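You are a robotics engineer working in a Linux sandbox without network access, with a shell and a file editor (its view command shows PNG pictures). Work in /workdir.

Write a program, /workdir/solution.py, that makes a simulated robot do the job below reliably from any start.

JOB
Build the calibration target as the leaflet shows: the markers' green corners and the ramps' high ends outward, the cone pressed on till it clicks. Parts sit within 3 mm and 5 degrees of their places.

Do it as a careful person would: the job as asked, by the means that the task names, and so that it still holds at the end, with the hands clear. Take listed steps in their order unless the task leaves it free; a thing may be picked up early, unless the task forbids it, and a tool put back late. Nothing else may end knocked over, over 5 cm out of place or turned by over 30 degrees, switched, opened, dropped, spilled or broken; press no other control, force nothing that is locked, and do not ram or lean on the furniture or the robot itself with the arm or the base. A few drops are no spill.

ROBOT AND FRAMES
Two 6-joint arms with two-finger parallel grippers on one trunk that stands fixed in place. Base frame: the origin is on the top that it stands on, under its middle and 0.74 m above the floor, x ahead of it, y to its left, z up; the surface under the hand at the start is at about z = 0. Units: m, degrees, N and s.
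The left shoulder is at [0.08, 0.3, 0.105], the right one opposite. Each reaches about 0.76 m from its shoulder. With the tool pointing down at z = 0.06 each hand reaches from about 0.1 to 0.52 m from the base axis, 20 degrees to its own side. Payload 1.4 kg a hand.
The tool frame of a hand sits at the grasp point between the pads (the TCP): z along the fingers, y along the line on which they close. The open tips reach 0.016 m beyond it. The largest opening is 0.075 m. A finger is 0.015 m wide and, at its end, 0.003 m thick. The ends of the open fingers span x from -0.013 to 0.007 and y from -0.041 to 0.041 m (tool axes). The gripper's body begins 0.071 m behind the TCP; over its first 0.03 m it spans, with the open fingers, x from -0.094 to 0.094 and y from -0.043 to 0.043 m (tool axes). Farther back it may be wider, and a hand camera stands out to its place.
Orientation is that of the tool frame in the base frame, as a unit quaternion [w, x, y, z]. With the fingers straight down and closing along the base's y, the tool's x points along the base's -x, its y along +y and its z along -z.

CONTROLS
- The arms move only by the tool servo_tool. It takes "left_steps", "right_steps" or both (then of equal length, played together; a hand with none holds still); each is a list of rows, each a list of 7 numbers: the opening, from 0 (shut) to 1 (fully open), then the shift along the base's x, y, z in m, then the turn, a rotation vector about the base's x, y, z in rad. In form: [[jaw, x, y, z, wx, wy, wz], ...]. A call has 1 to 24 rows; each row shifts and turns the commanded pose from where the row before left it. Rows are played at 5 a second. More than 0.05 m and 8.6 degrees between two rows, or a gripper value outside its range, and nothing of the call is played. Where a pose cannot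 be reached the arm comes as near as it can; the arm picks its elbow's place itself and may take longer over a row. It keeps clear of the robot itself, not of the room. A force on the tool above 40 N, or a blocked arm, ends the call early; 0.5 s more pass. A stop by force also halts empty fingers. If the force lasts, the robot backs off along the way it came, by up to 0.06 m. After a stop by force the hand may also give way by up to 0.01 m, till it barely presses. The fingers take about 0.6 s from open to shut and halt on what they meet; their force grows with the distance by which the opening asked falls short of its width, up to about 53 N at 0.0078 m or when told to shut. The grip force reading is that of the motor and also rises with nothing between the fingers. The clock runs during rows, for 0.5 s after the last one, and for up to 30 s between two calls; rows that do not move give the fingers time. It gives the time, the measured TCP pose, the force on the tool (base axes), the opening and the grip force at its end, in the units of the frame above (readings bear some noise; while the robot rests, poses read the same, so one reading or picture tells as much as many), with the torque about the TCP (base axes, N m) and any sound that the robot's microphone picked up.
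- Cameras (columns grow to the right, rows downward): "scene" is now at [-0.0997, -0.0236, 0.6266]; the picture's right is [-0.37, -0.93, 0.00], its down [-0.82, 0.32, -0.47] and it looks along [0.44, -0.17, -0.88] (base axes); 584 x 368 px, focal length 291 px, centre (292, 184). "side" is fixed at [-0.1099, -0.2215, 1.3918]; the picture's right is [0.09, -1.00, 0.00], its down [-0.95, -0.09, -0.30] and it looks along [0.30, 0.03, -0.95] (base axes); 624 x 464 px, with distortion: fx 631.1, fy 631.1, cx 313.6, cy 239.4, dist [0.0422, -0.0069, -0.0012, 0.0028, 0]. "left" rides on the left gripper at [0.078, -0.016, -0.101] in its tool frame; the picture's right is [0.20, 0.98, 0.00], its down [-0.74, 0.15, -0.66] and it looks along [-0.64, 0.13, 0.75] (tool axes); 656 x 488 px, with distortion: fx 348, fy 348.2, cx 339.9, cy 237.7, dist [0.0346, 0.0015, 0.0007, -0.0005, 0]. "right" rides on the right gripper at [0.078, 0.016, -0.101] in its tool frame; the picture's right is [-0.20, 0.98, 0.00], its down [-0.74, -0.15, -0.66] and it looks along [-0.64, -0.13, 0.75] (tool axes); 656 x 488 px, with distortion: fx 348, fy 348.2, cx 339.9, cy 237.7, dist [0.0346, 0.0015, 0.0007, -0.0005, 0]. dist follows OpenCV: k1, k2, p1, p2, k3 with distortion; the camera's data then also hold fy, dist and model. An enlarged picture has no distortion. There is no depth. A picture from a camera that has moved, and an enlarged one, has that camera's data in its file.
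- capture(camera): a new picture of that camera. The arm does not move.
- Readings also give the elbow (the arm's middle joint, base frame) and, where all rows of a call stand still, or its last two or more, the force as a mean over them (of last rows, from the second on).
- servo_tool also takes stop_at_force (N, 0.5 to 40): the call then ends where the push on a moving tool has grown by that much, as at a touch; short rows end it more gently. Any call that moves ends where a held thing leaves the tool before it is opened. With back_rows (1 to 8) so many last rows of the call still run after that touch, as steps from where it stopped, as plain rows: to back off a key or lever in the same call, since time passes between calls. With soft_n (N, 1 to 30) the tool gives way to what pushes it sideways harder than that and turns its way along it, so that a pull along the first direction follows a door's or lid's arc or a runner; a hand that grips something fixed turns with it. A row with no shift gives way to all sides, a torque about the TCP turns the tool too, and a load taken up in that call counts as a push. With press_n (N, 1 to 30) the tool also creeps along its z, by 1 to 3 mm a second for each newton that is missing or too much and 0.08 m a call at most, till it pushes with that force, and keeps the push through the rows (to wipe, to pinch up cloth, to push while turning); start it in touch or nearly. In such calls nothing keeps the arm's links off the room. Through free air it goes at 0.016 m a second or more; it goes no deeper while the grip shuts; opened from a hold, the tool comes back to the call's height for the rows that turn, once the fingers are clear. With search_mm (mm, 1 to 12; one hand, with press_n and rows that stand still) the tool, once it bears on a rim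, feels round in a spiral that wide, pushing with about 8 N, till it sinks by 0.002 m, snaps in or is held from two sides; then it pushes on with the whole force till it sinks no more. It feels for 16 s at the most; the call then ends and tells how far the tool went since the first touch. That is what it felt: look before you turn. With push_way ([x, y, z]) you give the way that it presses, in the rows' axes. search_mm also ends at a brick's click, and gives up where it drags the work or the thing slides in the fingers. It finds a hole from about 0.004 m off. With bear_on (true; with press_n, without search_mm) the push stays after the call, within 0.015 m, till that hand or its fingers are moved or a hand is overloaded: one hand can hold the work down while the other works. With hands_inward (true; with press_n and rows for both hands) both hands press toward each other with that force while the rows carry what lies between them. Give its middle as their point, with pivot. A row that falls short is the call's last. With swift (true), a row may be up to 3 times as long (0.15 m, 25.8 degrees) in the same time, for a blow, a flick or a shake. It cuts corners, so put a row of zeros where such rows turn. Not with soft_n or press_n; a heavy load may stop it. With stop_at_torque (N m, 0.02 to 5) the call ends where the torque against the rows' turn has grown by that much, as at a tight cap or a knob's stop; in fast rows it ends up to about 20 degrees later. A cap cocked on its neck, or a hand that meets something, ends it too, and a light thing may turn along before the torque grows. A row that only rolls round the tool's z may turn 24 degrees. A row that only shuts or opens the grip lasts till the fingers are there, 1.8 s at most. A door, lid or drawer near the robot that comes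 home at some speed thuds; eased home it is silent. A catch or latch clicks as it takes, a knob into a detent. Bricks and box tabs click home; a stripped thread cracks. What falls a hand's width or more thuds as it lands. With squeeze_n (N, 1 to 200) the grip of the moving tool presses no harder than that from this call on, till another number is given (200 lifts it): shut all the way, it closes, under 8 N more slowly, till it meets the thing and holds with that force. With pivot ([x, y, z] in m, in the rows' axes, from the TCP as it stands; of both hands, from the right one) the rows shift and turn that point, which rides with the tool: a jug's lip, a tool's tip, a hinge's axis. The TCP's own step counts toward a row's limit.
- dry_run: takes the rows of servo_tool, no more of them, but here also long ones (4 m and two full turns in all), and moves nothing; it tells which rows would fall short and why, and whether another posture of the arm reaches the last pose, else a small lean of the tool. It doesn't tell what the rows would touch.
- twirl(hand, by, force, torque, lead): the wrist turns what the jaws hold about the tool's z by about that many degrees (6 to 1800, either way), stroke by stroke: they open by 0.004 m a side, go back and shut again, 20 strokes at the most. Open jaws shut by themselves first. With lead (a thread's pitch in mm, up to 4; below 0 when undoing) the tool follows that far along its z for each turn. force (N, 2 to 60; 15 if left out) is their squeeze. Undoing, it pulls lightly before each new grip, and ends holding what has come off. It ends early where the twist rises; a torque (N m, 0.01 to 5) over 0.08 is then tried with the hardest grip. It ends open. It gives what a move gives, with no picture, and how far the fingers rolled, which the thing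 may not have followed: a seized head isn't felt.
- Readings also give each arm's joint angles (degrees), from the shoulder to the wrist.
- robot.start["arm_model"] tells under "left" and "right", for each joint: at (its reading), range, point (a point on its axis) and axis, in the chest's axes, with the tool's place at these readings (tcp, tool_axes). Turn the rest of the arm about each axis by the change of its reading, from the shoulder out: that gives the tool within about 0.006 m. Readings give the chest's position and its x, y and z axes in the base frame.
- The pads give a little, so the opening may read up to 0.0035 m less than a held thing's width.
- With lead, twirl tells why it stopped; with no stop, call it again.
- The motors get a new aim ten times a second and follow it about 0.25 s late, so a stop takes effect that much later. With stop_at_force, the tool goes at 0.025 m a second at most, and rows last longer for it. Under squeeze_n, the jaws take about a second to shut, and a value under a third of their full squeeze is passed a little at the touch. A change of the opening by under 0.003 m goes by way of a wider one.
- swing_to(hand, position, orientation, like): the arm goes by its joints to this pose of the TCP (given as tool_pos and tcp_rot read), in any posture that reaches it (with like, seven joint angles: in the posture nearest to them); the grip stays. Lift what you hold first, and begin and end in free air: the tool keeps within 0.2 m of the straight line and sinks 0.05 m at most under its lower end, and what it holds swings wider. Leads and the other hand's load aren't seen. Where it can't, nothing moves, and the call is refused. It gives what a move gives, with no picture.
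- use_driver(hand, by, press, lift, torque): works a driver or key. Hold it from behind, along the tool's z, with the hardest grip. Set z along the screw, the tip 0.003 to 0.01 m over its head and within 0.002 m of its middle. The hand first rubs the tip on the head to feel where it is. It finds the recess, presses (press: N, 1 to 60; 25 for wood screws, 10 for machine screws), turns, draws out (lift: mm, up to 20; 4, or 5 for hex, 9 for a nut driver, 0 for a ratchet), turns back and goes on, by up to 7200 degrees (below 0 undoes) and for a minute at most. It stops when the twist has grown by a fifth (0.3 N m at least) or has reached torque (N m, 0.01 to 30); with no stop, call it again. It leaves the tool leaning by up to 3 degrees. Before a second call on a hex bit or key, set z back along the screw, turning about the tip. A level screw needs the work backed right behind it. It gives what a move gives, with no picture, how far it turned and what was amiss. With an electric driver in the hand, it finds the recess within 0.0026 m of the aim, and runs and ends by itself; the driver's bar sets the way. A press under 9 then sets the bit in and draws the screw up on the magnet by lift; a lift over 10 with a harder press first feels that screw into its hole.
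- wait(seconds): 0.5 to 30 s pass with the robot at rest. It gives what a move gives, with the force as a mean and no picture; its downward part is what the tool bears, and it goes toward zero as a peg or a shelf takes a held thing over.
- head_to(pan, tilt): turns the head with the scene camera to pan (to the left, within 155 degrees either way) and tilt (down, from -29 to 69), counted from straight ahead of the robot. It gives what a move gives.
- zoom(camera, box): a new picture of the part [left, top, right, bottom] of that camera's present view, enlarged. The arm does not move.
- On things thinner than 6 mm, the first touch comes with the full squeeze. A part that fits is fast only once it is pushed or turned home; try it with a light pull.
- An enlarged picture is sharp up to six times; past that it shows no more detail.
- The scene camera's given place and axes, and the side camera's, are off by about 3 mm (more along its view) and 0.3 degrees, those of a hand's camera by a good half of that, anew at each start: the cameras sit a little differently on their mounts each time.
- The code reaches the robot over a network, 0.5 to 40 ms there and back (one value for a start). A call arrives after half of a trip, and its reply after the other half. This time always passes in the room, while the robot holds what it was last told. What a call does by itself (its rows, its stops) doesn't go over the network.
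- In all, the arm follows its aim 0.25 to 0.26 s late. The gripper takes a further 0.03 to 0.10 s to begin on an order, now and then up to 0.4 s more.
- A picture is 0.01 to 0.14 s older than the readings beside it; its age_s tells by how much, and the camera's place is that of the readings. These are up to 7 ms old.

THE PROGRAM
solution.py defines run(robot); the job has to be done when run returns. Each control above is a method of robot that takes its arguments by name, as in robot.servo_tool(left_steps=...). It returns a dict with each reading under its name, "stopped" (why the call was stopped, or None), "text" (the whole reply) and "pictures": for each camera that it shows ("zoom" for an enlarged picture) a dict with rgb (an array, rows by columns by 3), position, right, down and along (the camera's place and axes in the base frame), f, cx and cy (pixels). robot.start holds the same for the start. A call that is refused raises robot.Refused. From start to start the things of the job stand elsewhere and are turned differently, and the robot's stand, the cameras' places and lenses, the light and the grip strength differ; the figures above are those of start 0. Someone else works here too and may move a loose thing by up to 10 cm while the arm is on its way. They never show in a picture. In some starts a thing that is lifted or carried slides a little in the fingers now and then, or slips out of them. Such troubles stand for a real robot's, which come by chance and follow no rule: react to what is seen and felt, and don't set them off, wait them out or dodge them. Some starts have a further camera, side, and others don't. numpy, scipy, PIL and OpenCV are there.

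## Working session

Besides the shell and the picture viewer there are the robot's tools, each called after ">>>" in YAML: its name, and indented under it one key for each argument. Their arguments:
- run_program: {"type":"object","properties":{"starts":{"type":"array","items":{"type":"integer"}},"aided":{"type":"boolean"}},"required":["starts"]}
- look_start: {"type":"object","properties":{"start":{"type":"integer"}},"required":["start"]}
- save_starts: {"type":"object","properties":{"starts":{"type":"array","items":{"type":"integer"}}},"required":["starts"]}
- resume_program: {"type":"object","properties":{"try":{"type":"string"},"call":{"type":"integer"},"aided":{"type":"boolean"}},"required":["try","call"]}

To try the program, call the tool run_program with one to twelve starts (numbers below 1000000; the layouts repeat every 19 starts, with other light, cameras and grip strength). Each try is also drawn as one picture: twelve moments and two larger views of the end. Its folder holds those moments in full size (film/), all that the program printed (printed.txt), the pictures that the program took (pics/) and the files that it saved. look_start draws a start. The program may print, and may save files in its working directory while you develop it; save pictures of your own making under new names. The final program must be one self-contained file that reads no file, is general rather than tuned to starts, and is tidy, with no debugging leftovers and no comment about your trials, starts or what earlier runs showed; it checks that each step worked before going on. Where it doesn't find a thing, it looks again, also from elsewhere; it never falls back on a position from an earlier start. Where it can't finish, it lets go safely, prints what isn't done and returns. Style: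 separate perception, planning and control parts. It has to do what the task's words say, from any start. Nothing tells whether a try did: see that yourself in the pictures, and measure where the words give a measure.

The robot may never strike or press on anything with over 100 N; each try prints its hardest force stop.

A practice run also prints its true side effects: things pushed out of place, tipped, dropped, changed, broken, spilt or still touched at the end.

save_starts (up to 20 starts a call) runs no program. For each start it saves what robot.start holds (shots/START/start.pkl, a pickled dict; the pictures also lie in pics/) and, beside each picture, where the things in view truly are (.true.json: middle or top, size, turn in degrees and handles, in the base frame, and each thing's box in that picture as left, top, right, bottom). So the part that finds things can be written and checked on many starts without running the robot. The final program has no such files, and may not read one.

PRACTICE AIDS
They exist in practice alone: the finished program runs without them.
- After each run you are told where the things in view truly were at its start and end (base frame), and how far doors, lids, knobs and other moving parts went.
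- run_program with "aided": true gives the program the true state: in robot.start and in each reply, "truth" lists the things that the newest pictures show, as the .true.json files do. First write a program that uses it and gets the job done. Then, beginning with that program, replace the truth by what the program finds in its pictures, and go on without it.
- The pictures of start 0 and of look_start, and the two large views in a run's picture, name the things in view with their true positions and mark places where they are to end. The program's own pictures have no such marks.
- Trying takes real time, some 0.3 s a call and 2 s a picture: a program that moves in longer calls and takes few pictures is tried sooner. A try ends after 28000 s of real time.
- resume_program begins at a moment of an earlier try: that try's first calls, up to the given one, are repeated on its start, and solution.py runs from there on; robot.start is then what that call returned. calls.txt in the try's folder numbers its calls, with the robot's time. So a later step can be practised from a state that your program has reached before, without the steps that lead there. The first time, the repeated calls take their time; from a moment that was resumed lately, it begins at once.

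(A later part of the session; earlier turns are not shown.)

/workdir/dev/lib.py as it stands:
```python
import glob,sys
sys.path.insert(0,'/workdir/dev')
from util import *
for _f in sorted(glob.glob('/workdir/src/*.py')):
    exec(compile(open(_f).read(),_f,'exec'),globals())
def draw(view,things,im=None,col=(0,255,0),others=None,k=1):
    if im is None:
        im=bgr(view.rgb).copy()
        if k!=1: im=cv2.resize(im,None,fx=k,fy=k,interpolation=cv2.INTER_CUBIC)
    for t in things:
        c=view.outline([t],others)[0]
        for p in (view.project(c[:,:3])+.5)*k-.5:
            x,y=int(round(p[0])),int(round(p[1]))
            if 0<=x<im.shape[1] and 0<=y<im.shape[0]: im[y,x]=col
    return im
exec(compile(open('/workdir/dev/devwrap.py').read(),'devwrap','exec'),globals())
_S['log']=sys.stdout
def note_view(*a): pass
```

>>> run_program:
  starts: [12,13,14,15,16,17,18,101,203,307]
  aided: true

```text
start 12: the program ran to its end; ended at 734 s after 520 calls; force stops 0; side effects: none; picture: runs/010_start12/film.png
truly, at the start (base frame, m): medium ball post middle [0.282, 0.143, 0.044], turned -90.0 degrees; short ball post middle [0.222, 0.027, 0.034], turned -90.0 degrees; short ball post middle [0.222, 0.143, 0.034], turned -90.0 degrees; tall ball post middle [0.282, 0.027, 0.054], turned -90.0 degrees; medium ball post middle [0.222, 0.085, 0.044], turned -90.0 degrees; tall ball post middle [0.282, 0.085, 0.054], turned -90.0 degrees; corner marker middle [0.226, -0.425, 0.02], turned -90.0 degrees; corner marker middle [0.226, -0.495, 0.02], turned 0.0 degrees; corner marker middle [0.298, -0.425, 0.02], turned 0.0 degrees; corner marker middle [0.298, -0.565, 0.02], turned 180.0 degrees; ramp block middle [0.226, -0.565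, 0.029], turned -90.0 degrees; ramp block middle [0.298, -0.495, 0.029], turned 0.0 degrees; steel spindle middle [0.365, 0.015, 0.038], turned -90.0 degrees; large step disc middle [0.397, -0.548, 0.006], turned -55.0 degrees; medium step disc middle [0.462, 0.086, 0.006], turned -81.0 degrees; small step disc middle [0.392, -0.433, 0.006], turned -114.0 degrees
truly, at the end (base frame, m): medium ball post middle [0.227, -0.142, 0.052], turned -135.0 degrees; short ball post middle [0.227, -0.258, 0.042], turned -120.0 degrees; short ball post middle [0.227, -0.2, 0.042], turned -106.0 degrees; tall ball post middle [0.343, -0.142, 0.062], turned -121.0 degrees; medium ball post middle [0.343, -0.2, 0.052], turned -90.0 degrees; tall ball post middle [0.343, -0.258, 0.062], turned -150.0 degrees; corner marker middle [0.227, -0.084, 0.028], turned -90.0 degrees; corner marker middle [0.343, -0.084, 0.028], turned -180.0 degrees; corner marker middle [0.343, -0.316, 0.028], turned 90.0 degrees; corner marker middle [0.227, -0.316, 0.028], turned 0.0 degrees; ramp block middle [0.285, -0.084, 0.037], turned -91.0 degrees; ramp block middle [0.285, -0.316, 0.037], turned 89.0 degrees; steel spindle middle [0.285, -0.2, 0.046], turned -120.0 degrees; large step disc middle [0.285, -0.2, 0.036], turned 5.0 degrees; medium step disc middle [0.286, -0.2, 0.048], turned -111.0 degrees; small step disc middle [0.285, -0.2, 0.06], turned -54.0 degrees
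Setback: the cone is not where it was
The target is built.

start 13: the program ran to its end; ended at 1233 s after 668 calls; force stops 0; side effects: none; picture: runs/010_start13/film.png
truly, at the start (base frame, m): medium ball post middle [0.282, 0.143, 0.044], turned -90.0 degrees; short ball post middle [0.222, 0.027, 0.034], turned -90.0 degrees; short ball post middle [0.222, 0.143, 0.034], turned -90.0 degrees; tall ball post middle [0.282, 0.027, 0.054], turned -90.0 degrees; medium ball post middle [0.222, 0.085, 0.044], turned -90.0 degrees; tall ball post middle [0.282, 0.085, 0.054], turned -90.0 degrees; corner marker middle [0.226, -0.425, 0.02], turned -90.0 degrees; corner marker middle [0.226, -0.495, 0.02], turned 0.0 degrees; corner marker middle [0.298, -0.425, 0.02], turned 0.0 degrees; corner marker middle [0.298, -0.565, 0.02], turned 180.0 degrees; ramp block middle [0.226, -0.565, 0.029], turned -90.0 degrees; ramp block middle [0.298, -0.495, 0.029], turned 0.0 degrees; steel spindle middle [0.365, 0.015, 0.038], turned -90.0 degrees; large step disc middle [0.409, -0.51, 0.006], turned -106.0 degrees; medium step disc middle [0.358, 0.099, 0.006], turned -73.0 degrees; small step disc middle [0.374, -0.433, 0.006], turned -93.0 degrees
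truly, at the end (base frame, m): medium ball post middle [0.227, -0.142, 0.052], turned -120.0 degrees; short ball post middle [0.227, -0.258, 0.042], turned 150.0 degrees; short ball post middle [0.227, -0.2, 0.042], turned -166.0 degrees; tall ball post middle [0.343, -0.258, 0.062], turned -135.0 degrees; medium ball post middle [0.343, -0.2, 0.052], turned -165.0 degrees; tall ball post middle [0.343, -0.142, 0.062], turned -120.0 degrees; corner marker middle [0.343, -0.084, 0.028], turned -180.0 degrees; corner marker middle [0.078, -0.512, 0.013], turned 102.0 degrees; corner marker middle [0.431, -0.576, 0.013], turned 136.0 degrees; corner marker middle [0.227, -0.084, 0.028], turned -90.0 degrees; ramp block middle [0.285, -0.084, 0.037], turned -90.0 degrees; ramp block middle [0.298, -0.495, 0.029], turned 0.0 degrees; steel spindle middle [0.285, -0.2, 0.046], turned -104.0 degrees; large step disc middle [0.285, -0.2, 0.036], turned -45.0 degrees; medium step disc middle [0.285, -0.199, 0.048], turned 18.0 degrees; small step disc middle [0.285, -0.2, 0.06], turned -17.0 degrees
Setback: the right arm stopped short: stopped in row 10 (right hand): the held thing left the tool; the commanded pose is now the measured one
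Setback: the corner marker is not where it was
Setback: no grasp takes the corner marker to its place
Setback: no grasp takes the corner marker to its place
Setback: no grasp takes the corner marker to its place
Setback: no grasp takes the corner marker to its place
Setback: no grasp takes the corner marker to its place
Setback: no grasp takes the corner marker to its place
Setback: no grasp takes the corner marker to its place
Setback: no grasp takes the corner marker to its place
Setback: no grasp takes the corner marker to its place
Setback: no grasp takes the corner marker to its place
Setback: no grasp takes the corner marker to its place
Setback: no grasp takes the corner marker to its place
Not done: corner marker at row 1, column -2; corner marker at row -1, column -2; ramp block at row 0, column -2

start 14: the program ran to its end; ended at 714 s after 512 calls; force stops 0; side effects: none; picture: runs/010_start14/film.png
truly, at the start (base frame, m): medium ball post middle [0.282, 0.143, 0.044], turned -90.0 degrees; short ball post middle [0.222, 0.027, 0.034], turned -90.0 degrees; short ball post middle [0.222, 0.143, 0.034], turned -90.0 degrees; tall ball post middle [0.282, 0.027, 0.054], turned -90.0 degrees; medium ball post middle [0.222, 0.085, 0.044], turned -90.0 degrees; tall ball post middle [0.282, 0.085, 0.054], turned -90.0 degrees; corner marker middle [0.226, -0.425, 0.02], turned -90.0 degrees; corner marker middle [0.226, -0.495, 0.02], turned 0.0 degrees; corner marker middle [0.298, -0.425, 0.02], turned 0.0 degrees; corner marker middle [0.298, -0.565, 0.02], turned 180.0 degrees; ramp block middle [0.226, -0.565, 0.029], turned -90.0 degrees; ramp block middle [0.298, -0.495, 0.029], turned 0.0 degrees; steel spindle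 middle [0.365, 0.015, 0.038], turned -90.0 degrees; large step disc middle [0.415, -0.532, 0.006], turned -102.0 degrees; medium step disc middle [0.485, 0.078, 0.006], turned -66.0 degrees; small step disc middle [0.446, -0.437, 0.006], turned -124.0 degrees
truly, at the end (base frame, m): medium ball post middle [0.227, -0.142, 0.052], turned -135.0 degrees; short ball post middle [0.227, -0.258, 0.042], turned -119.0 degrees; short ball post middle [0.227, -0.2, 0.042], turned -104.0 degrees; tall ball post middle [0.343, -0.142, 0.062], turned -120.0 degrees; medium ball post middle [0.343, -0.2, 0.052], turned -105.0 degrees; tall ball post middle [0.343, -0.258, 0.062], turned -135.0 degrees; corner marker middle [0.227, -0.084, 0.028], turned -90.0 degrees; corner marker middle [0.343, -0.084, 0.028], turned 180.0 degrees; corner marker middle [0.343, -0.316, 0.028], turned 90.0 degrees; corner marker middle [0.227, -0.316, 0.028], turned 0.0 degrees; ramp block middle [0.285, -0.084, 0.037], turned -90.0 degrees; ramp block middle [0.285, -0.316, 0.037], turned 90.0 degrees; steel spindle middle [0.285, -0.2, 0.046], turned -105.0 degrees; large step disc middle [0.285, -0.2, 0.036], turned -43.0 degrees; medium step disc middle [0.285, -0.2, 0.048], turned -96.0 degrees; small step disc middle [0.285, -0.2, 0.06], turned -65.0 degrees
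The target is built.

start 15: the program ran to its end; ended at 1152 s after 664 calls; force stops 0; side effects: none; picture: runs/010_start15/film.png
truly, at the start (base frame, m): medium ball post middle [0.282, 0.143, 0.044], turned -90.0 degrees; short ball post middle [0.222, 0.027, 0.034], turned -90.0 degrees; short ball post middle [0.222, 0.143, 0.034], turned -90.0 degrees; tall ball post middle [0.282, 0.027, 0.054], turned -90.0 degrees; medium ball post middle [0.222, 0.085, 0.044], turned -90.0 degrees; tall ball post middle [0.282, 0.085, 0.054], turned -90.0 degrees; corner marker middle [0.226, -0.425, 0.02], turned -90.0 degrees; corner marker middle [0.226, -0.495, 0.02], turned 0.0 degrees; corner marker middle [0.298, -0.425, 0.02], turned 0.0 degrees; corner marker middle [0.298, -0.565, 0.02], turned 180.0 degrees; ramp block middle [0.226, -0.565, 0.029], turned -90.0 degrees; ramp block middle [0.298, -0.495, 0.029], turned 0.0 degrees; steel spindle middle [0.365, 0.015, 0.038], turned -90.0 degrees; large step disc middle [0.413, -0.543, 0.006], turned -101.0 degrees; medium step disc middle [0.397, 0.085, 0.006], turned -101.0 degrees; small step disc middle [0.412, -0.394, 0.006], turned -114.0 degrees
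truly, at the end (base frame, m): medium ball post middle [0.227, -0.142, 0.052], turned -135.0 degrees; short ball post middle [0.227, -0.258, 0.042], turned 149.0 degrees; short ball post middle [0.227, -0.2, 0.042], turned -105.0 degrees; tall ball post middle [0.343, -0.258, 0.062], turned -135.0 degrees; medium ball post middle [0.343, -0.2, 0.052], turned -30.0 degrees; tall ball post middle [0.343, -0.142, 0.062], turned -120.0 degrees; corner marker middle [0.227, -0.084, 0.028], turned -90.0 degrees; corner marker middle [0.343, -0.084, 0.028], turned 179.0 degrees; corner marker middle [0.343, -0.316, 0.028], turned 90.0 degrees; corner marker middle [0.441, -0.505, 0.013], turned 23.0 degrees; ramp block middle [0.285, -0.084, 0.037], turned -91.0 degrees; ramp block middle [0.298, -0.495, 0.029], turned 0.0 degrees; steel spindle middle [0.285, -0.2, 0.046], turned -104.0 degrees; large step disc middle [0.285, -0.2, 0.036], turned -42.0 degrees; medium step disc middle [0.285, -0.2, 0.048], turned -131.0 degrees; small step disc middle [0.285, -0.2, 0.06], turned 22.0 degrees
Setback: the right arm stopped short: stopped in row 8 (right hand): the held thing left the tool; the commanded pose is now the measured one
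Setback: the corner marker is not where it was
Setback: the corner marker is not where it was
Setback: the corner marker is not where it was
Setback: the corner marker is not where it was
Setback: the corner marker is not where it was
Setback: no grasp takes the corner marker to its place
Setback: no grasp takes the corner marker to its place
Setback: no grasp takes the corner marker to its place
Setback: no grasp takes the corner marker to its place
Setback: no grasp takes the corner marker to its place
Setback: no grasp takes the corner marker to its place
Setback: no grasp takes the corner marker to its place
Not done: corner marker at row -1, column -2; ramp block at row 0, column -2

start 16: the program ran to its end; ended at 733 s after 525 calls; force stops 0; side effects: none; picture: runs/010_start16/film.png
truly, at the start (base frame, m): medium ball post middle [0.282, 0.143, 0.044], turned -90.0 degrees; short ball post middle [0.222, 0.027, 0.034], turned -90.0 degrees; short ball post middle [0.222, 0.143, 0.034], turned -90.0 degrees; tall ball post middle [0.282, 0.027, 0.054], turned -90.0 degrees; medium ball post middle [0.222, 0.085, 0.044], turned -90.0 degrees; tall ball post middle [0.282, 0.085, 0.054], turned -90.0 degrees; corner marker middle [0.226, -0.425, 0.02], turned -90.0 degrees; corner marker middle [0.226, -0.495, 0.02], turned 0.0 degrees; corner marker middle [0.298, -0.425, 0.02], turned 0.0 degrees; corner marker middle [0.298, -0.565, 0.02], turned 180.0 degrees; ramp block middle [0.226, -0.565, 0.029], turned -90.0 degrees; ramp block middle [0.298, -0.495, 0.029], turned 0.0 degrees; steel spindle middle [0.365, 0.015, 0.038], turned -90.0 degrees; large step disc middle [0.405, -0.527, 0.006], turned -101.0 degrees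; medium step disc middle [0.466, 0.049, 0.006], turned -89.0 degrees; small step disc middle [0.392, -0.389, 0.006], turned -112.0 degrees
truly, at the end (base frame, m): medium ball post middle [0.227, -0.142, 0.052], turned -135.0 degrees; short ball post middle [0.227, -0.258, 0.042], turned 149.0 degrees; short ball post middle [0.227, -0.2, 0.042], turned -105.0 degrees; tall ball post middle [0.343, -0.258, 0.062], turned -150.0 degrees; medium ball post middle [0.343, -0.2, 0.052], turned -31.0 degrees; tall ball post middle [0.343, -0.142, 0.062], turned -120.0 degrees; corner marker middle [0.227, -0.316, 0.028], turned 0.0 degrees; corner marker middle [0.343, -0.084, 0.028], turned -180.0 degrees; corner marker middle [0.343, -0.316, 0.028], turned 90.0 degrees; corner marker middle [0.227, -0.084, 0.028], turned -90.0 degrees; ramp block middle [0.285, -0.084, 0.037], turned -91.0 degrees; ramp block middle [0.285, -0.316, 0.037], turned 90.0 degrees; steel spindle middle [0.285, -0.2, 0.046], turned -120.0 degrees; large step disc middle [0.285, -0.2, 0.036], turned -40.0 degrees; medium step disc middle [0.285, -0.2, 0.048], turned -105.0 degrees; small step disc middle [0.285, -0.2, 0.06], turned -67.0 degrees
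Setback: the ramp block is not where it was
The target is built.

start 17: the program ran to its end; ended at 725 s after 502 calls; force stops 0; side effects: none; picture: runs/010_start17/film.png
truly, at the start (base frame, m): medium ball post middle [0.282, 0.143, 0.044], turned -90.0 degrees; short ball post middle [0.222, 0.027, 0.034], turned -90.0 degrees; short ball post middle [0.222, 0.143, 0.034], turned -90.0 degrees; tall ball post middle [0.282, 0.027, 0.054], turned -90.0 degrees; medium ball post middle [0.222, 0.085, 0.044], turned -90.0 degrees; tall ball post middle [0.282, 0.085, 0.054], turned -90.0 degrees; corner marker middle [0.226, -0.425, 0.02], turned -90.0 degrees; corner marker middle [0.226, -0.495, 0.02], turned 0.0 degrees; corner marker middle [0.298, -0.425, 0.02], turned 0.0 degrees; corner marker middle [0.298, -0.565, 0.02], turned 180.0 degrees; ramp block middle [0.226, -0.565, 0.029], turned -90.0 degrees; ramp block middle [0.298, -0.495, 0.029], turned 0.0 degrees; steel spindle middle [0.365, 0.015, 0.038], turned -90.0 degrees; large step disc middle [0.378, -0.535, 0.006], turned -82.0 degrees; medium step disc middle [0.354, 0.093, 0.006], turned -86.0 degrees; small step disc middle [0.405, -0.43, 0.006], turned -96.0 degrees
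truly, at the end (base frame, m): medium ball post middle [0.227, -0.142, 0.052], turned -120.0 degrees; short ball post middle [0.227, -0.258, 0.042], turned 149.0 degrees; short ball post middle [0.227, -0.2, 0.042], turned -105.0 degrees; tall ball post middle [0.343, -0.258, 0.062], turned -150.0 degrees; medium ball post middle [0.343, -0.2, 0.052], turned -30.0 degrees; tall ball post middle [0.343, -0.142, 0.062], turned -120.0 degrees; corner marker middle [0.227, -0.084, 0.028], turned -90.0 degrees; corner marker middle [0.343, -0.084, 0.028], turned -180.0 degrees; corner marker middle [0.343, -0.316, 0.028], turned 90.0 degrees; corner marker middle [0.227, -0.316, 0.028], turned 0.0 degrees; ramp block middle [0.285, -0.084, 0.037], turned -91.0 degrees; ramp block middle [0.285, -0.316, 0.037], turned 90.0 degrees; steel spindle middle [0.285, -0.2, 0.046], turned -104.0 degrees; large step disc middle [0.285, -0.201, 0.036], turned -22.0 degrees; medium step disc middle [0.285, -0.2, 0.048], turned -25.0 degrees; small step disc middle [0.285, -0.2, 0.06], turned -35.0 degrees
The target is built.

start 18: the program ran to its end; ended at 759 s after 541 calls; force stops 0; side effects: none; picture: runs/010_start18/film.png
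truly, at the start (base frame, m): medium ball post middle [0.282, 0.143, 0.044], turned -90.0 degrees; short ball post middle [0.222, 0.027, 0.034], turned -90.0 degrees; short ball post middle [0.222, 0.143, 0.034], turned -90.0 degrees; tall ball post middle [0.282, 0.027, 0.054], turned -90.0 degrees; medium ball post middle [0.222, 0.085, 0.044], turned -90.0 degrees; tall ball post middle [0.282, 0.085, 0.054], turned -90.0 degrees; corner marker middle [0.226, -0.425, 0.02], turned -90.0 degrees; corner marker middle [0.226, -0.495, 0.02], turned 0.0 degrees; corner marker middle [0.298, -0.425, 0.02], turned 0.0 degrees; corner marker middle [0.298, -0.565, 0.02], turned 180.0 degrees; ramp block middle [0.226, -0.565, 0.029], turned -90.0 degrees; ramp block middle [0.298, -0.495, 0.029], turned 0.0 degrees; steel spindle middle [0.365, 0.015, 0.038], turned -90.0 degrees; large step disc middle [0.381, -0.509, 0.006], turned -85.0 degrees; medium step disc middle [0.406, 0.1, 0.006], turned -123.0 degrees; small step disc middle [0.371, -0.374, 0.006], turned -130.0 degrees
truly, at the end (base frame, m): medium ball post middle [0.227, -0.142, 0.052], turned -120.0 degrees; short ball post middle [0.227, -0.258, 0.042], turned 165.0 degrees; short ball post middle [0.227, -0.2, 0.042], turned -105.0 degrees; tall ball post middle [0.343, -0.258, 0.062], turned -150.0 degrees; medium ball post middle [0.343, -0.2, 0.052], turned -30.0 degrees; tall ball post middle [0.343, -0.142, 0.062], turned -120.0 degrees; corner marker middle [0.227, -0.316, 0.028], turned 0.0 degrees; corner marker middle [0.343, -0.084, 0.028], turned 180.0 degrees; corner marker middle [0.343, -0.316, 0.028], turned 90.0 degrees; corner marker middle [0.227, -0.084, 0.028], turned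 -90.0 degrees; ramp block middle [0.285, -0.084, 0.037], turned -91.0 degrees; ramp block middle [0.285, -0.316, 0.037], turned 90.0 degrees; steel spindle middle [0.285, -0.2, 0.046], turned -120.0 degrees; large step disc middle [0.285, -0.2, 0.036], turned -56.0 degrees; medium step disc middle [0.285, -0.2, 0.048], turned -154.0 degrees; small step disc middle [0.285, -0.2, 0.06], turned -24.0 degrees
Setback: the ramp block is not where it was
The target is built.

start 101: the program ran to its end; ended at 760 s after 538 calls; force stops 0; side effects: none; picture: runs/010_start101/film.png
truly, at the start (base frame, m): medium ball post middle [0.282, 0.143, 0.044], turned -90.0 degrees; short ball post middle [0.222, 0.027, 0.034], turned -90.0 degrees; short ball post middle [0.222, 0.143, 0.034], turned -90.0 degrees; tall ball post middle [0.282, 0.027, 0.054], turned -90.0 degrees; medium ball post middle [0.222, 0.085, 0.044], turned -90.0 degrees; tall ball post middle [0.282, 0.085, 0.054], turned -90.0 degrees; corner marker middle [0.226, -0.425, 0.02], turned -90.0 degrees; corner marker middle [0.226, -0.495, 0.02], turned 0.0 degrees; corner marker middle [0.298, -0.425, 0.02], turned 0.0 degrees; corner marker middle [0.298, -0.565, 0.02], turned 180.0 degrees; ramp block middle [0.226, -0.565, 0.029], turned -90.0 degrees; ramp block middle [0.298, -0.495, 0.029], turned 0.0 degrees; steel spindle middle [0.365, 0.015, 0.038], turned -90.0 degrees; large step disc middle [0.497, -0.423, 0.006], turned -113.0 degrees; medium step disc middle [0.374, 0.098, 0.006], turned -63.0 degrees; small step disc middle [0.437, -0.343, 0.006], turned -111.0 degrees
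truly, at the end (base frame, m): medium ball post middle [0.227, -0.142, 0.052], turned -120.0 degrees; short ball post middle [0.227, -0.258, 0.042], turned -90.0 degrees; short ball post middle [0.227, -0.2, 0.042], turned -105.0 degrees; tall ball post middle [0.343, -0.258, 0.062], turned -150.0 degrees; medium ball post middle [0.343, -0.2, 0.052], turned -30.0 degrees; tall ball post middle [0.343, -0.142, 0.062], turned -120.0 degrees; corner marker middle [0.227, -0.316, 0.028], turned 0.0 degrees; corner marker middle [0.343, -0.084, 0.028], turned -180.0 degrees; corner marker middle [0.343, -0.316, 0.028], turned 90.0 degrees; corner marker middle [0.227, -0.084, 0.028], turned -90.0 degrees; ramp block middle [0.285, -0.084, 0.037], turned -91.0 degrees; ramp block middle [0.285, -0.316, 0.037], turned 90.0 degrees; steel spindle middle [0.285, -0.2, 0.046], turned -120.0 degrees; large step disc middle [0.285, -0.2, 0.036], turned -83.0 degrees; medium step disc middle [0.285, -0.2, 0.048], turned -109.0 degrees; small step disc middle [0.285, -0.2, 0.06], turned -6.0 degrees
The target is built.

start 203: the program ran to its end; ended at 768 s after 543 calls; force stops 0; side effects: none; picture: runs/010_start203/film.png
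truly, at the start (base frame, m): medium ball post middle [0.282, 0.143, 0.044], turned -90.0 degrees; short ball post middle [0.222, 0.027, 0.034], turned -90.0 degrees; short ball post middle [0.222, 0.143, 0.034], turned -90.0 degrees; tall ball post middle [0.282, 0.027, 0.054], turned -90.0 degrees; medium ball post middle [0.222, 0.085, 0.044], turned -90.0 degrees; tall ball post middle [0.282, 0.085, 0.054], turned -90.0 degrees; corner marker middle [0.226, -0.425, 0.02], turned -90.0 degrees; corner marker middle [0.226, -0.495, 0.02], turned 0.0 degrees; corner marker middle [0.298, -0.425, 0.02], turned 0.0 degrees; corner marker middle [0.298, -0.565, 0.02], turned 180.0 degrees; ramp block middle [0.226, -0.565, 0.029], turned -90.0 degrees; ramp block middle [0.298, -0.495, 0.029], turned 0.0 degrees; steel spindle middle [0.365, 0.015, 0.038], turned -90.0 degrees; large step disc middle [0.409, -0.51, 0.006], turned -106.0 degrees; medium step disc middle [0.358, 0.099, 0.006], turned -73.0 degrees; small step disc middle [0.374, -0.433, 0.006], turned -93.0 degrees
truly, at the end (base frame, m): medium ball post middle [0.227, -0.142, 0.052], turned -120.0 degrees; short ball post middle [0.227, -0.258, 0.042], turned 149.0 degrees; short ball post middle [0.227, -0.2, 0.042], turned -104.0 degrees; tall ball post middle [0.343, -0.258, 0.062], turned -151.0 degrees; medium ball post middle [0.343, -0.2, 0.052], turned -76.0 degrees; tall ball post middle [0.343, -0.142, 0.062], turned -120.0 degrees; corner marker middle [0.227, -0.316, 0.028], turned 0.0 degrees; corner marker middle [0.343, -0.084, 0.028], turned -180.0 degrees; corner marker middle [0.343, -0.316, 0.028], turned 90.0 degrees; corner marker middle [0.227, -0.084, 0.028], turned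 -90.0 degrees; ramp block middle [0.285, -0.084, 0.037], turned -91.0 degrees; ramp block middle [0.285, -0.316, 0.037], turned 90.0 degrees; steel spindle middle [0.285, -0.2, 0.046], turned -104.0 degrees; large step disc middle [0.285, -0.2, 0.036], turned -46.0 degrees; medium step disc middle [0.285, -0.2, 0.048], turned -133.0 degrees; small step disc middle [0.285, -0.2, 0.06], turned -55.0 degrees
Setback: the small step disc is not where it was
Setback: the ramp block is not where it was
The target is built.

start 307: the program ran to its end; ended at 761 s after 552 calls; force stops 0; side effects: none; picture: runs/010_start307/film.png
truly, at the start (base frame, m): medium ball post middle [0.282, 0.143, 0.044], turned -90.0 degrees; short ball post middle [0.222, 0.027, 0.034], turned -90.0 degrees; short ball post middle [0.222, 0.143, 0.034], turned -90.0 degrees; tall ball post middle [0.282, 0.027, 0.054], turned -90.0 degrees; medium ball post middle [0.222, 0.085, 0.044], turned -90.0 degrees; tall ball post middle [0.282, 0.085, 0.054], turned -90.0 degrees; corner marker middle [0.226, -0.425, 0.02], turned -90.0 degrees; corner marker middle [0.226, -0.495, 0.02], turned 0.0 degrees; corner marker middle [0.298, -0.425, 0.02], turned 0.0 degrees; corner marker middle [0.298, -0.565, 0.02], turned 180.0 degrees; ramp block middle [0.226, -0.565, 0.029], turned -90.0 degrees; ramp block middle [0.298, -0.495, 0.029], turned 0.0 degrees; steel spindle middle [0.365, 0.015, 0.038], turned -90.0 degrees; large step disc middle [0.419, -0.531, 0.006], turned -81.0 degrees; medium step disc middle [0.425, 0.115, 0.006], turned -101.0 degrees; small step disc middle [0.445, -0.436, 0.006], turned -103.0 degrees
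truly, at the end (base frame, m): medium ball post middle [0.227, -0.142, 0.052], turned -120.0 degrees; short ball post middle [0.227, -0.258, 0.042], turned 150.0 degrees; short ball post middle [0.227, -0.2, 0.042], turned -105.0 degrees; tall ball post middle [0.343, -0.258, 0.062], turned -151.0 degrees; medium ball post middle [0.343, -0.2, 0.052], turned -30.0 degrees; tall ball post middle [0.343, -0.142, 0.062], turned -120.0 degrees; corner marker middle [0.227, -0.084, 0.028], turned -91.0 degrees; corner marker middle [0.343, -0.084, 0.028], turned -180.0 degrees; corner marker middle [0.343, -0.316, 0.028], turned 90.0 degrees; corner marker middle [0.227, -0.316, 0.028], turned 0.0 degrees; ramp block middle [0.285, -0.084, 0.037], turned -91.0 degrees; ramp block middle [0.285, -0.316, 0.037], turned 91.0 degrees; steel spindle middle [0.285, -0.2, 0.046], turned -103.0 degrees; large step disc middle [0.285, -0.2, 0.036], turned -19.0 degrees; medium step disc middle [0.285, -0.2, 0.048], turned -146.0 degrees; small step disc middle [0.285, -0.2, 0.06], turned -42.0 degrees
The target is built.
```

```bash
cd /workdir; for s in 13 15; do n=$(grep -m1 -n 'left the tool' runs/010_start$s/log.txt | cut -d: -f1); sed -n "$((n-18)),$((n+1))p" runs/010_start$s/log.txt | cut -c1-180; sed -n "$((n+2)),$((n+120))p" runs/010_start$s/log.txt | grep -E 'search corner|PLAN|SETBACK|see corner|costs' | cut -c1-260 | head -12; echo; done
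```

```text
344 512s PLAN corner marker at row 1, column 2 right cost 3.60 from [0.2268 -0.4976 0.018] tilt -15 q [-61.88 19.02 106.88 64.93 83.04 28.05] real 1311
344 512s path height 0.0724 detour 0.5
345 517s     move 346.90 err [-0.13 -0.86 0.45 -0.31 0.15 0.07] dq [0.05 -0.06 -0.16 0.00 0.28 0.05] ++++-+
346 517s   see block tray 1 step [-1.36 -1.84 -0.09 -0.52 0.10 0.29] sd0 2.90 sd [0.12 0.50 0.26 0.21 0.28 0.11] e0.81 c1.00 s0.58
346 517s   see corner marker 1 step [0.38 1.26 -0.12 -0.00 -0.09 0.27] sd0 4.30 sd [0.09 0.13 0.30 0.21 0.25 0.31] e0.73 c1.00 s1.00
347 520s     move 29.60 err [1.29 0.00 -0.67 0.27 -0.30 -0.29] dq [-0.04 0.23 -0.05 -0.11 -0.43 0.15] +++-0-
348 520s   see block tray 1 step [0.44 0.09 0.08 -0.17 -0.01 0.15] sd0 1.40 sd [0.13 0.94 0.20 0.17 0.26 0.10] e0.75 c1.00 s0.42
348 520s   see corner marker 1 step [0.00 -0.61 0.08 -0.00 0.07 -0.20] sd0 2.30 sd [0.07 0.11 0.23 0.16 0.21 0.27] e0.70 c1.00 s1.00
349 521s     move 5.30 err [0.18 -0.35 -0.19 -0.14 -0.29 0.24] dq [-0.03 -0.09 0.09 -0.23 -0.12 -0.31] +++-+0
349 521s grasp error [-0.17 0.36 0.18 0.15 0.28 -0.24]
350 522s closed 0.0372 58.20 [0.13 0.17 0.08 0.24 0.05 -0.30]
350 522s   TRUTH corner marker mine-true [1.30 0.80 -0.6] tilt 0 0. yaw 0. -0.1 [0.225 -0.495 0.02]
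351 524s     move 25.00 err [0.93 -1.62 -2.36 -0.04 -0.02 0.01] dq [0.01 0.49 -0.11 -0.43 -0.00 0.00] 0--+00
352 524s   see corner marker 1 step [0.57 -0.23 -0.57 0.36 -0.17 0.06] sd0 2.90 sd [0.13 0.04 0.18 0.39 0.28 0.21] e0.77 c0.69 s0.95
353 524s   see corner marker 1 step [0.46 -0.26 -0.43 0.53 -0.18 0.12] sd0 8.70 sd [0.15 0.05 0.22 0.49 0.33 0.25] e0.77 c0.81 s0.95
353 524s   TRUTH corner marker mine-true [0.90 1.50 0.5] tilt 0 0.6 yaw 0. -0. [0.226 -0.497 0.042]
353 524s LANDING 1.75 [0.3445 -0.0868 0.026] [-0. 0. 1.00]
353 524s path height 0.15 detour 1
354 528s REPLY {'stopped': 'stopped in row 10 (right hand): the held thing left the tool; the commanded pose is now the measured one', 'heard': 'thud', 'stopped in row 10 (right ha
354 528s TEXT time: 528.5
354 528s SETBACK the right arm stopped short: stopped in row 10 (right hand): the held thing left the tool; the commanded pose is now the measured one
368 536s search corner marker False []
368 536s search corner marker True []
368 536s costs [[29.37 6.86 4.84] [2.20 2.29 7.92] [3.14 2.17 1.97] [1.00 0.95 1.67]]
368 536s PLAN corner marker at row 1, column 2 right cost 4.84 from [0.299 -0.4277 0.018] tilt -10 q [-41.59 12.18 113.59 58.04 82.87 48.41] real 1378
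370 554s   see corner marker 1 step [0.02 0.03 -0.81 0.03 0.23 -0.09] sd0 4.30 sd [0.11 0.17 0.39 0.24 0.23 0.33] e0.68 c1.00 s1.00
372 557s   see corner marker 1 step [-0.15 -0.38 -0.60 0.03 0.22 -0.22] sd0 2.20 sd [0.11 0.17 0.32 0.21 0.21 0.29] e0.69 c1.00 s1.00
376 561s   see corner marker 1 step [-0.15 0.18 0.08 -0.33 -0.22 -0.37] sd0 2.90 sd [0.14 0.05 0.20 0.37 0.27 0.18] e0.67 c0.50 s0.90
377 561s   see corner marker 1 step [-0.26 0.16 0.20 -0.24 -0.34 -0.40] sd0 8.70 sd [0.17 0.06 0.24 0.45 0.31 0.22] e0.70 c0.58 s0.90
378 561s   see corner marker 1 step [-8.73 -0.70 13.20 0.01 63.68 -0.66] sd0 23.10 sd [0.63 0.26 0.85 0.82 0.19 0.64] e0.69 c1.00 s0.86
381 587s   see corner marker 1 step [-1.00 0.05 1.45 -0.13 0.02 0.21] sd0 2.90 sd [0.23 0.05 0.32 0.39 0.10 0.30] e0.65 c1.00 s0.85
384 589s   see corner marker 1 step [-0.05 -0.00 0.04 0.00 -0.01 0.02] sd0 1.40 sd [0.21 0.05 0.29 0.29 0.10 0.23] e0.64 c1.00 s0.85

388 555s costs [[2.34 9.67 2.42] [3.32 2.04 2.21] [1.02 1.65 0.99]]
388 555s PLAN corner marker at row -1, column 2 right cost 2.34 from [0.2989 -0.5686 0.018] tilt -10 q [-41.81 32.97 83.55 68.15 96.16 -43.18] real 1434
388 555s path height 0.112 detour 1
390 567s     move 485.10 err [0.92 0.63 1.99 0.23 -0.11 0.26] dq [0.09 0.02 -0.52 0.54 -0.22 -0.19] -++---
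391 567s   see block tray 1 step [-1.42 -0.47 -0.50 -0.16 0.06 0.38] sd0 2.50 sd [0.60 0.34 1.19 0.24 0.27 0.16] e0.90 c1.00 s0.37
391 567s   see corner marker 1 step [0.02 0.64 -0.40 -0.01 0.11 -0.31] sd0 4.50 sd [0.22 0.11 0.56 0.23 0.26 0.35] e0.71 c1.00 s1.00
392 569s     move 32.80 err [-0.89 0.77 -0.14 -0.03 0.38 -0.04] dq [0.10 0.02 0.13 0.14 0.25 0.18] +++-++
393 569s   see block tray 1 step [-0.77 -0.58 -0.27 -0.10 0.00 0.18] sd0 1.50 sd [0.51 0.30 0.78 0.23 0.26 0.18] e0.90 c1.00 s0.24
393 569s   see corner marker 1 step [-0.18 0.06 0.38 0.05 0.15 0.01] sd0 2.40 sd [0.18 0.08 0.36 0.22 0.24 0.27] e0.75 c1.00 s1.00
394 571s     move 5.70 err [0.01 0.34 0.37 -0.16 0.02 0.07] dq [0.10 -0.15 0.16 -0.09 0.13 0.05] -++---
394 571s grasp error [0.02 -0.33 -0.37 0.16 -0.03 -0.08]
395 572s closed 0.0372 56.30 [0.10 -0.40 -0.70 0.26 0.08 -0.08]
395 572s   TRUTH corner marker mine-true [-0.3 0.4 -0.70] tilt 0 0. yaw -180.00 179.90 [0.298 -0.565 0.02]
396 574s     move 25.00 err [0.12 -0.12 -1.72 0.16 0.18 0.02] dq [0.00 0.33 -0.06 -0.03 0.00 -0.02] 0--+00
397 574s   see corner marker 1 step [0.38 0.20 -1.17 0.51 0.90 0.32] sd0 2.90 sd [0.11 0.03 0.15 0.35 0.25 0.19] e0.74 c1.00 s0.95
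397 574s   TRUTH corner marker mine-true [-0.6 0.4 1.80] tilt 0 1.20 yaw -180.00 179.70 [0.298 -0.565 0.042]
397 574s LANDING 1.30 [0.2266 -0.0876 0.026] [-0. -0. 1.00]
397 574s path height 0.081 detour 1
398 578s REPLY {'stopped': 'stopped in row 8 (right hand): the held thing left the tool; the commanded pose is now the measured one', 'stopped in row 8 (right hand)': 'the held thi
398 578s TEXT time: 577.8
398 578s SETBACK the right arm stopped short: stopped in row 8 (right hand): the held thing left the tool; the commanded pose is now the measured one
412 586s search corner marker False [[[0.442 -0.5082 0.] [-0. -0. 1.00] 0.3861] [[0.4208 -0.4757 0.] [-0. 0. 1.00] 0.2579]]
412 586s search corner marker True [[[0.4274 -0.4739 0.0121] [-0.6927 -0.126 0.71] 0.6971] [[0.4111 -0.4602 0.0124] [-0.71 0.0061 0.71] 0.58]]
412 586s costs [[9.57 2.37 inf] [2.02 2.20 inf] [1.65 0.98 inf]]
412 586s PLAN corner marker at row -1, column 2 right cost 17.45 from [0.4274 -0.4739 0.0121] tilt 45 q [-28.48 41.93 68.00 71.55 95.41 45.11] real 1575
415 624s   see corner marker 1 step [4.03 0.65 -0.05 13.97 5.63 1.06] sd0 5.40 sd [0.46 1.53 2.47 0.82 1.80 1.24] e0.53 c1.00 s1.00
415 624s costs [[9.66 2.39 inf] [2.02 2.21 inf] [1.66 0.98 inf]]
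415 624s PLAN corner marker at row -1, column 2 right cost 28.70 from [0.4312 -0.4732 0.0121] tilt 60 q [-27.55 44.76 63.26 74.29 96.67 42.95] real 1617
417 639s   see corner marker 1 step [2.85 0.67 -0.68 0.29 2.38 -1.43] sd0 5.40 sd [0.83 1.32 2.18 1.04 2.45 1.49] e0.56 c1.00 s1.00
419 641s   see corner marker 1 step [-2.30 0.51 -0.47 -4.42 -0.97 0.93] sd0 3.00 sd [0.51 0.99 1.19 0.73 1.42 1.08] e0.28 c1.00 s1.00
419 641s SETBACK the corner marker is not where it was
433 651s search corner marker False [[[0.442 -0.5082 0.] [-0. -0. 1.00] 0.3981] [[0.4208 -0.4758 0.] [-0. 0. 1.00] 0.2674]]
```

```bash
cd /workdir && for s in 16 18 203; do grep -B4 'SETBACK the ramp' runs/010_start$s/log.txt | cut -c1-180; done; ls runs/010_start13/*.jpg runs/010_start15/*.jpg | head -40 | tr '\n' ' '
```

```text
386 557s path height 0.0915 detour 1
388 568s     move 480.00 err [-1.29 0.04 1.39 0.17 -0.01 0.04] dq [-0.25 0.00 -0.31 0.60 -0.07 -0.33] -++---
389 568s   see block tray 1 step [-0.08 0.85 -0.37 -0.42 0.47 0.28] sd0 2.70 sd [0.37 0.20 0.36 0.16 0.19 0.12] e0.82 c1.00 s0.66
389 568s   see ramp block 1 step [-2.76 4.26 0.03 -0.01 0.00 -0.79] sd0 4.30 sd [0.68 0.81 0.48 0.15 0.19 2.48] e0.19 c0.96 s0.89
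389 568s SETBACK the ramp block is not where it was
403 586s path height 0.0904 detour 1
405 595s     move 482.50 err [-0.92 -0.31 1.10 0.03 0.49 -0.06] dq [0.05 0.12 -0.44 0.51 0.41 0.15] -++---
406 595s   see block tray 1 step [-0.08 0.49 -0.26 -0.30 0.30 0.17] sd0 2.60 sd [0.33 0.18 0.34 0.16 0.19 0.12] e0.85 c1.00 s0.66
406 595s   see ramp block 1 step [-2.85 4.78 0.11 -0.03 0.03 -1.96] sd0 4.30 sd [0.63 0.65 0.47 0.15 0.19 1.72] e0.21 c0.96 s0.89
406 595s SETBACK the ramp block is not where it was
400 591s path height 0.0913 detour 1
402 601s     move 482.00 err [-1.21 -0.77 1.89 -0.20 0.29 0.03] dq [-0.07 -0.09 -0.38 0.43 0.35 -0.08] -++---
403 601s   see block tray 1 step [-0.01 0.59 -1.55 -0.31 0.68 0.38] sd0 2.70 sd [0.35 0.19 0.36 0.16 0.20 0.12] e0.81 c1.00 s0.66
403 601s   see ramp block 1 step [-3.16 4.86 0.10 -0.03 0.02 -2.01] sd0 4.30 sd [0.64 0.71 0.48 0.16 0.19 2.06] e0.21 c0.96 s0.89
403 601s SETBACK the ramp block is not where it was
runs/010_start13/v0015_survey.jpg runs/010_start13/v0368_survey.jpg runs/010_start13/v0412_survey.jpg runs/010_start13/v0500_around.jpg runs/010_start13/v0513_survey.jpg runs/010_start13/v0515_around.jpg runs/010_start13/v0528_survey.jpg runs/010_start13/v0530_around.jpg runs/010_start13/v0543_survey.jpg runs/010_start13/v0545_around.jpg runs/010_start13/v0558_survey.jpg runs/010_start13/v0560_around.jpg runs/010_start13/v0573_survey.jpg runs/010_start13/v0575_around.jpg runs/010_start13/v0588_survey.jpg runs/010_start13/v0590_around.jpg runs/010_start13/v0603_survey.jpg runs/010_start13/v0605_around.jpg runs/010_start13/v0618_survey.jpg runs/010_start13/v0620_around.jpg runs/010_start13/v0633_survey.jpg runs/010_start13/v0635_around.jpg runs/010_start13/v0648_survey.jpg runs/010_start13/v0650_around.jpg runs/010_start13/v0663_survey.jpg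 runs/010_start13/v0665_around.jpg runs/010_start15/v0016_survey.jpg runs/010_start15/v0412_survey.jpg runs/010_start15/v0433_survey.jpg runs/010_start15/v0535_survey.jpg runs/010_start15/v0552_survey.jpg runs/010_start15/v0573_survey.jpg runs/010_start15/v0590_survey.jpg runs/010_start15/v0602_survey.jpg runs/010_start15/v0614_survey.jpg runs/010_start15/v0626_survey.jpg runs/010_start15/v0638_survey.jpg runs/010_start15/v0650_survey.jpg runs/010_start15/v0662_survey.jpg 
```

```bash
cd /workdir && cat dev/ov.py; rm -f view/*; python3 dev/ov.py runs/010_start13 view/a.png 3 0.66 352 376 377 378 381 384; awk '$1>=375 && $1<=412' runs/010_start13/log.txt | grep -v -E '    move|see base|seated|thing|see block' | cut -c1-200
```

```text
# overlay: python3 dev/ov.py rundir out cols scale n1 n2 ...
import sys,os,json;sys.path.insert(0,'/workdir/dev')
from lib import *
KINDS={k.name:k for k in [PLATE,LEAFLET,PALM]+TRAYS+PART_KINDS};KINDS['finger1']=FINGERS[1];KINDS['finger-1']=FINGERS[-1]
def picfiles(run):
    calls=[l.split() for l in open(run+'/calls.txt')];ns=[int(c[0]) for c in calls if c[3] in('capture','zoom')]
    fs=sorted([f for f in glob.glob(run+'/pics/*.png')+glob.glob(run+'/pics/*.jpg') if not os.path.basename(f).startswith('000')],key=lambda f:int(os.path.basename(f).split('_')[0]))
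    return dict(zip(ns,fs))
def unpack(ts): return [Thing(KINDS[n],p) for n,p in ts if n in KINDS]
def viewof(d,files):
    v=View(dict(rgb=bgr(cv2.imread(files[d['n']])),position=d['pose'][:3,3],right=d['pose'][:3,0],down=d['pose'][:3,1],along=d['pose'][:3,2],f=d['focal'][0],fy=d['focal'][1],cx=d['middle'][0]+.5,cy=d['middle'][1]+.5,dist=d['dist']))
    return v
if __name__=='__main__':
    run=sys.argv[1];L=load(run+'/log.pkl');F=picfiles(run);ims=[];labs=[]
    for n in map(int,sys.argv[5:]):
        im=cv2.imread(F[n])
        for d in L['views']:
            if d['n']==n: im=draw(viewof(d,F),moved(unpack(d['things']),d['match'][0],d['pivot']),im,others=unpack(d['others']))
        ims.append(im);labs.append(str(n))
    mont(ims,sys.argv[2],int(sys.argv[3]),float(sys.argv[4]),labs)
376 561s   see corner marker 1 step [-0.15 0.18 0.08 -0.33 -0.22 -0.37] sd0 2.90 sd [0.14 0.05 0.20 0.37 0.27 0.18] e0.67 c0.50 s0.90
377 561s   see corner marker 1 step [-0.26 0.16 0.20 -0.24 -0.34 -0.40] sd0 8.70 sd [0.17 0.06 0.24 0.45 0.31 0.22] e0.70 c0.58 s0.90
378 561s   see corner marker 1 step [-8.73 -0.70 13.20 0.01 63.68 -0.66] sd0 23.10 sd [0.63 0.26 0.85 0.82 0.19 0.64] e0.69 c1.00 s0.86
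378 561s   TRUTH corner marker mine-true [-0.90 3.60 -9.20] tilt 0 63.70 yaw 0. 0.3 [0.299 -0.426 0.041]
378 561s LANDING 18.14 [0.418 -0.5735 0.0124] [0. -0.6691 0.74]
378 561s path height 0.0851 detour 0.5
381 587s   see corner marker 1 step [-1.00 0.05 1.45 -0.13 0.02 0.21] sd0 2.90 sd [0.23 0.05 0.32 0.39 0.10 0.30] e0.65 c1.00 s0.85
382 587s   TRUTH corner marker mine-true [2.00 2.10 -15.70] tilt 23 42.30 yaw 150.00 149.80 [0.418 -0.57 0.043]
384 589s   see corner marker 1 step [-0.05 -0.00 0.04 0.00 -0.01 0.02] sd0 1.40 sd [0.21 0.05 0.29 0.29 0.10 0.23] e0.64 c1.00 s0.85
385 589s   TRUTH corner marker mine-true [1.80 3.10 -15.80] tilt 23 42.10 yaw 150.00 150.20 [0.416 -0.571 0.033]
385 589s align error [0.00 -1.92 -3.80 0.01 -0.17 -0.06]
387 591s   see corner marker 1 step [-0.00 -0.00 0.01 0.00 0.00 0.00] sd0 1.40 sd [0.21 0.05 0.29 0.29 0.10 0.23] e0.64 c1.00 s0.85
388 591s   TRUTH corner marker mine-true [1.30 3.10 -16.20] tilt 23 41.90 yaw 150.00 150.00 [0.416 -0.572 0.033]
388 591s align error [0.46 -0.85 -3.33 -0.22 -0.16 0.08]
390 592s   see corner marker 1 step [-0.00 -0.00 0.01 0.00 -0.00 0.00] sd0 1.40 sd [0.21 0.05 0.29 0.29 0.10 0.23] e0.64 c1.00 s0.85
391 592s   TRUTH corner marker mine-true [2.40 2.90 -16.00] tilt 23 41.90 yaw 150.00 150.00 [0.415 -0.572 0.033]
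391 592s align error [0.33 -0.70 -3.62 -0.21 -0.15 0.11]
392 594s insert error [0.27 -0.63 3.93 -0.08 0.03 -0.10] [1.90 -1.10 0.5]
392 594s   TRUTH corner marker mine-true [1.50 2.90 -15.50] tilt 23 41.90 yaw 150.00 150.20 [0.416 -0.572 0.025]
394 595s   see corner marker 1 step [0.00 -0.00 -0.01 0.00 0.00 0.00] sd0 1.40 sd [0.21 0.05 0.29 0.29 0.10 0.23] e0.64 c1.00 s0.85
395 595s   TRUTH corner marker mine-true [1.60 2.80 -16.00] tilt 23 41.90 yaw 150.00 150.20 [0.416 -0.572 0.025]
395 595s set True [0.21 -0.57 4.40 -0.06 0.06 -0.13]
398 599s   see corner marker 1 step [-3.10 -0.67 -2.78 3.93 -1.19 -1.09] sd0 3.10 sd [0.82 1.02 1.18 1.96 1.15 1.26] e0.13 c1.00 s1.00
398 599s SETBACK the corner marker is not where it was
399 601s path height 0.059 detour 0
412 609s search leaflet [[[0.4689 -0.2012 0.] 0.78] [[0.4448 -0.0954 0.] 0.4843]]
412 609s search corner marker False []
412 609s search corner marker True []
412 609s plate [0.2863 -0.2027 -0.] [0. 0.0005 -0.0989]
412 609s costs [[29.37 7.33] [2.24 2.29] [3.17 2.17] [1.00 0.95]]
412 609s PLAN corner marker at row 1, column 2 right cost 7.33 from [0.2269 -0.4275 0.018] tilt -20 q [-67.75 -29.87 151.58 47.66 72.10 114.16] real 1542
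412 609s path is tight 4
```

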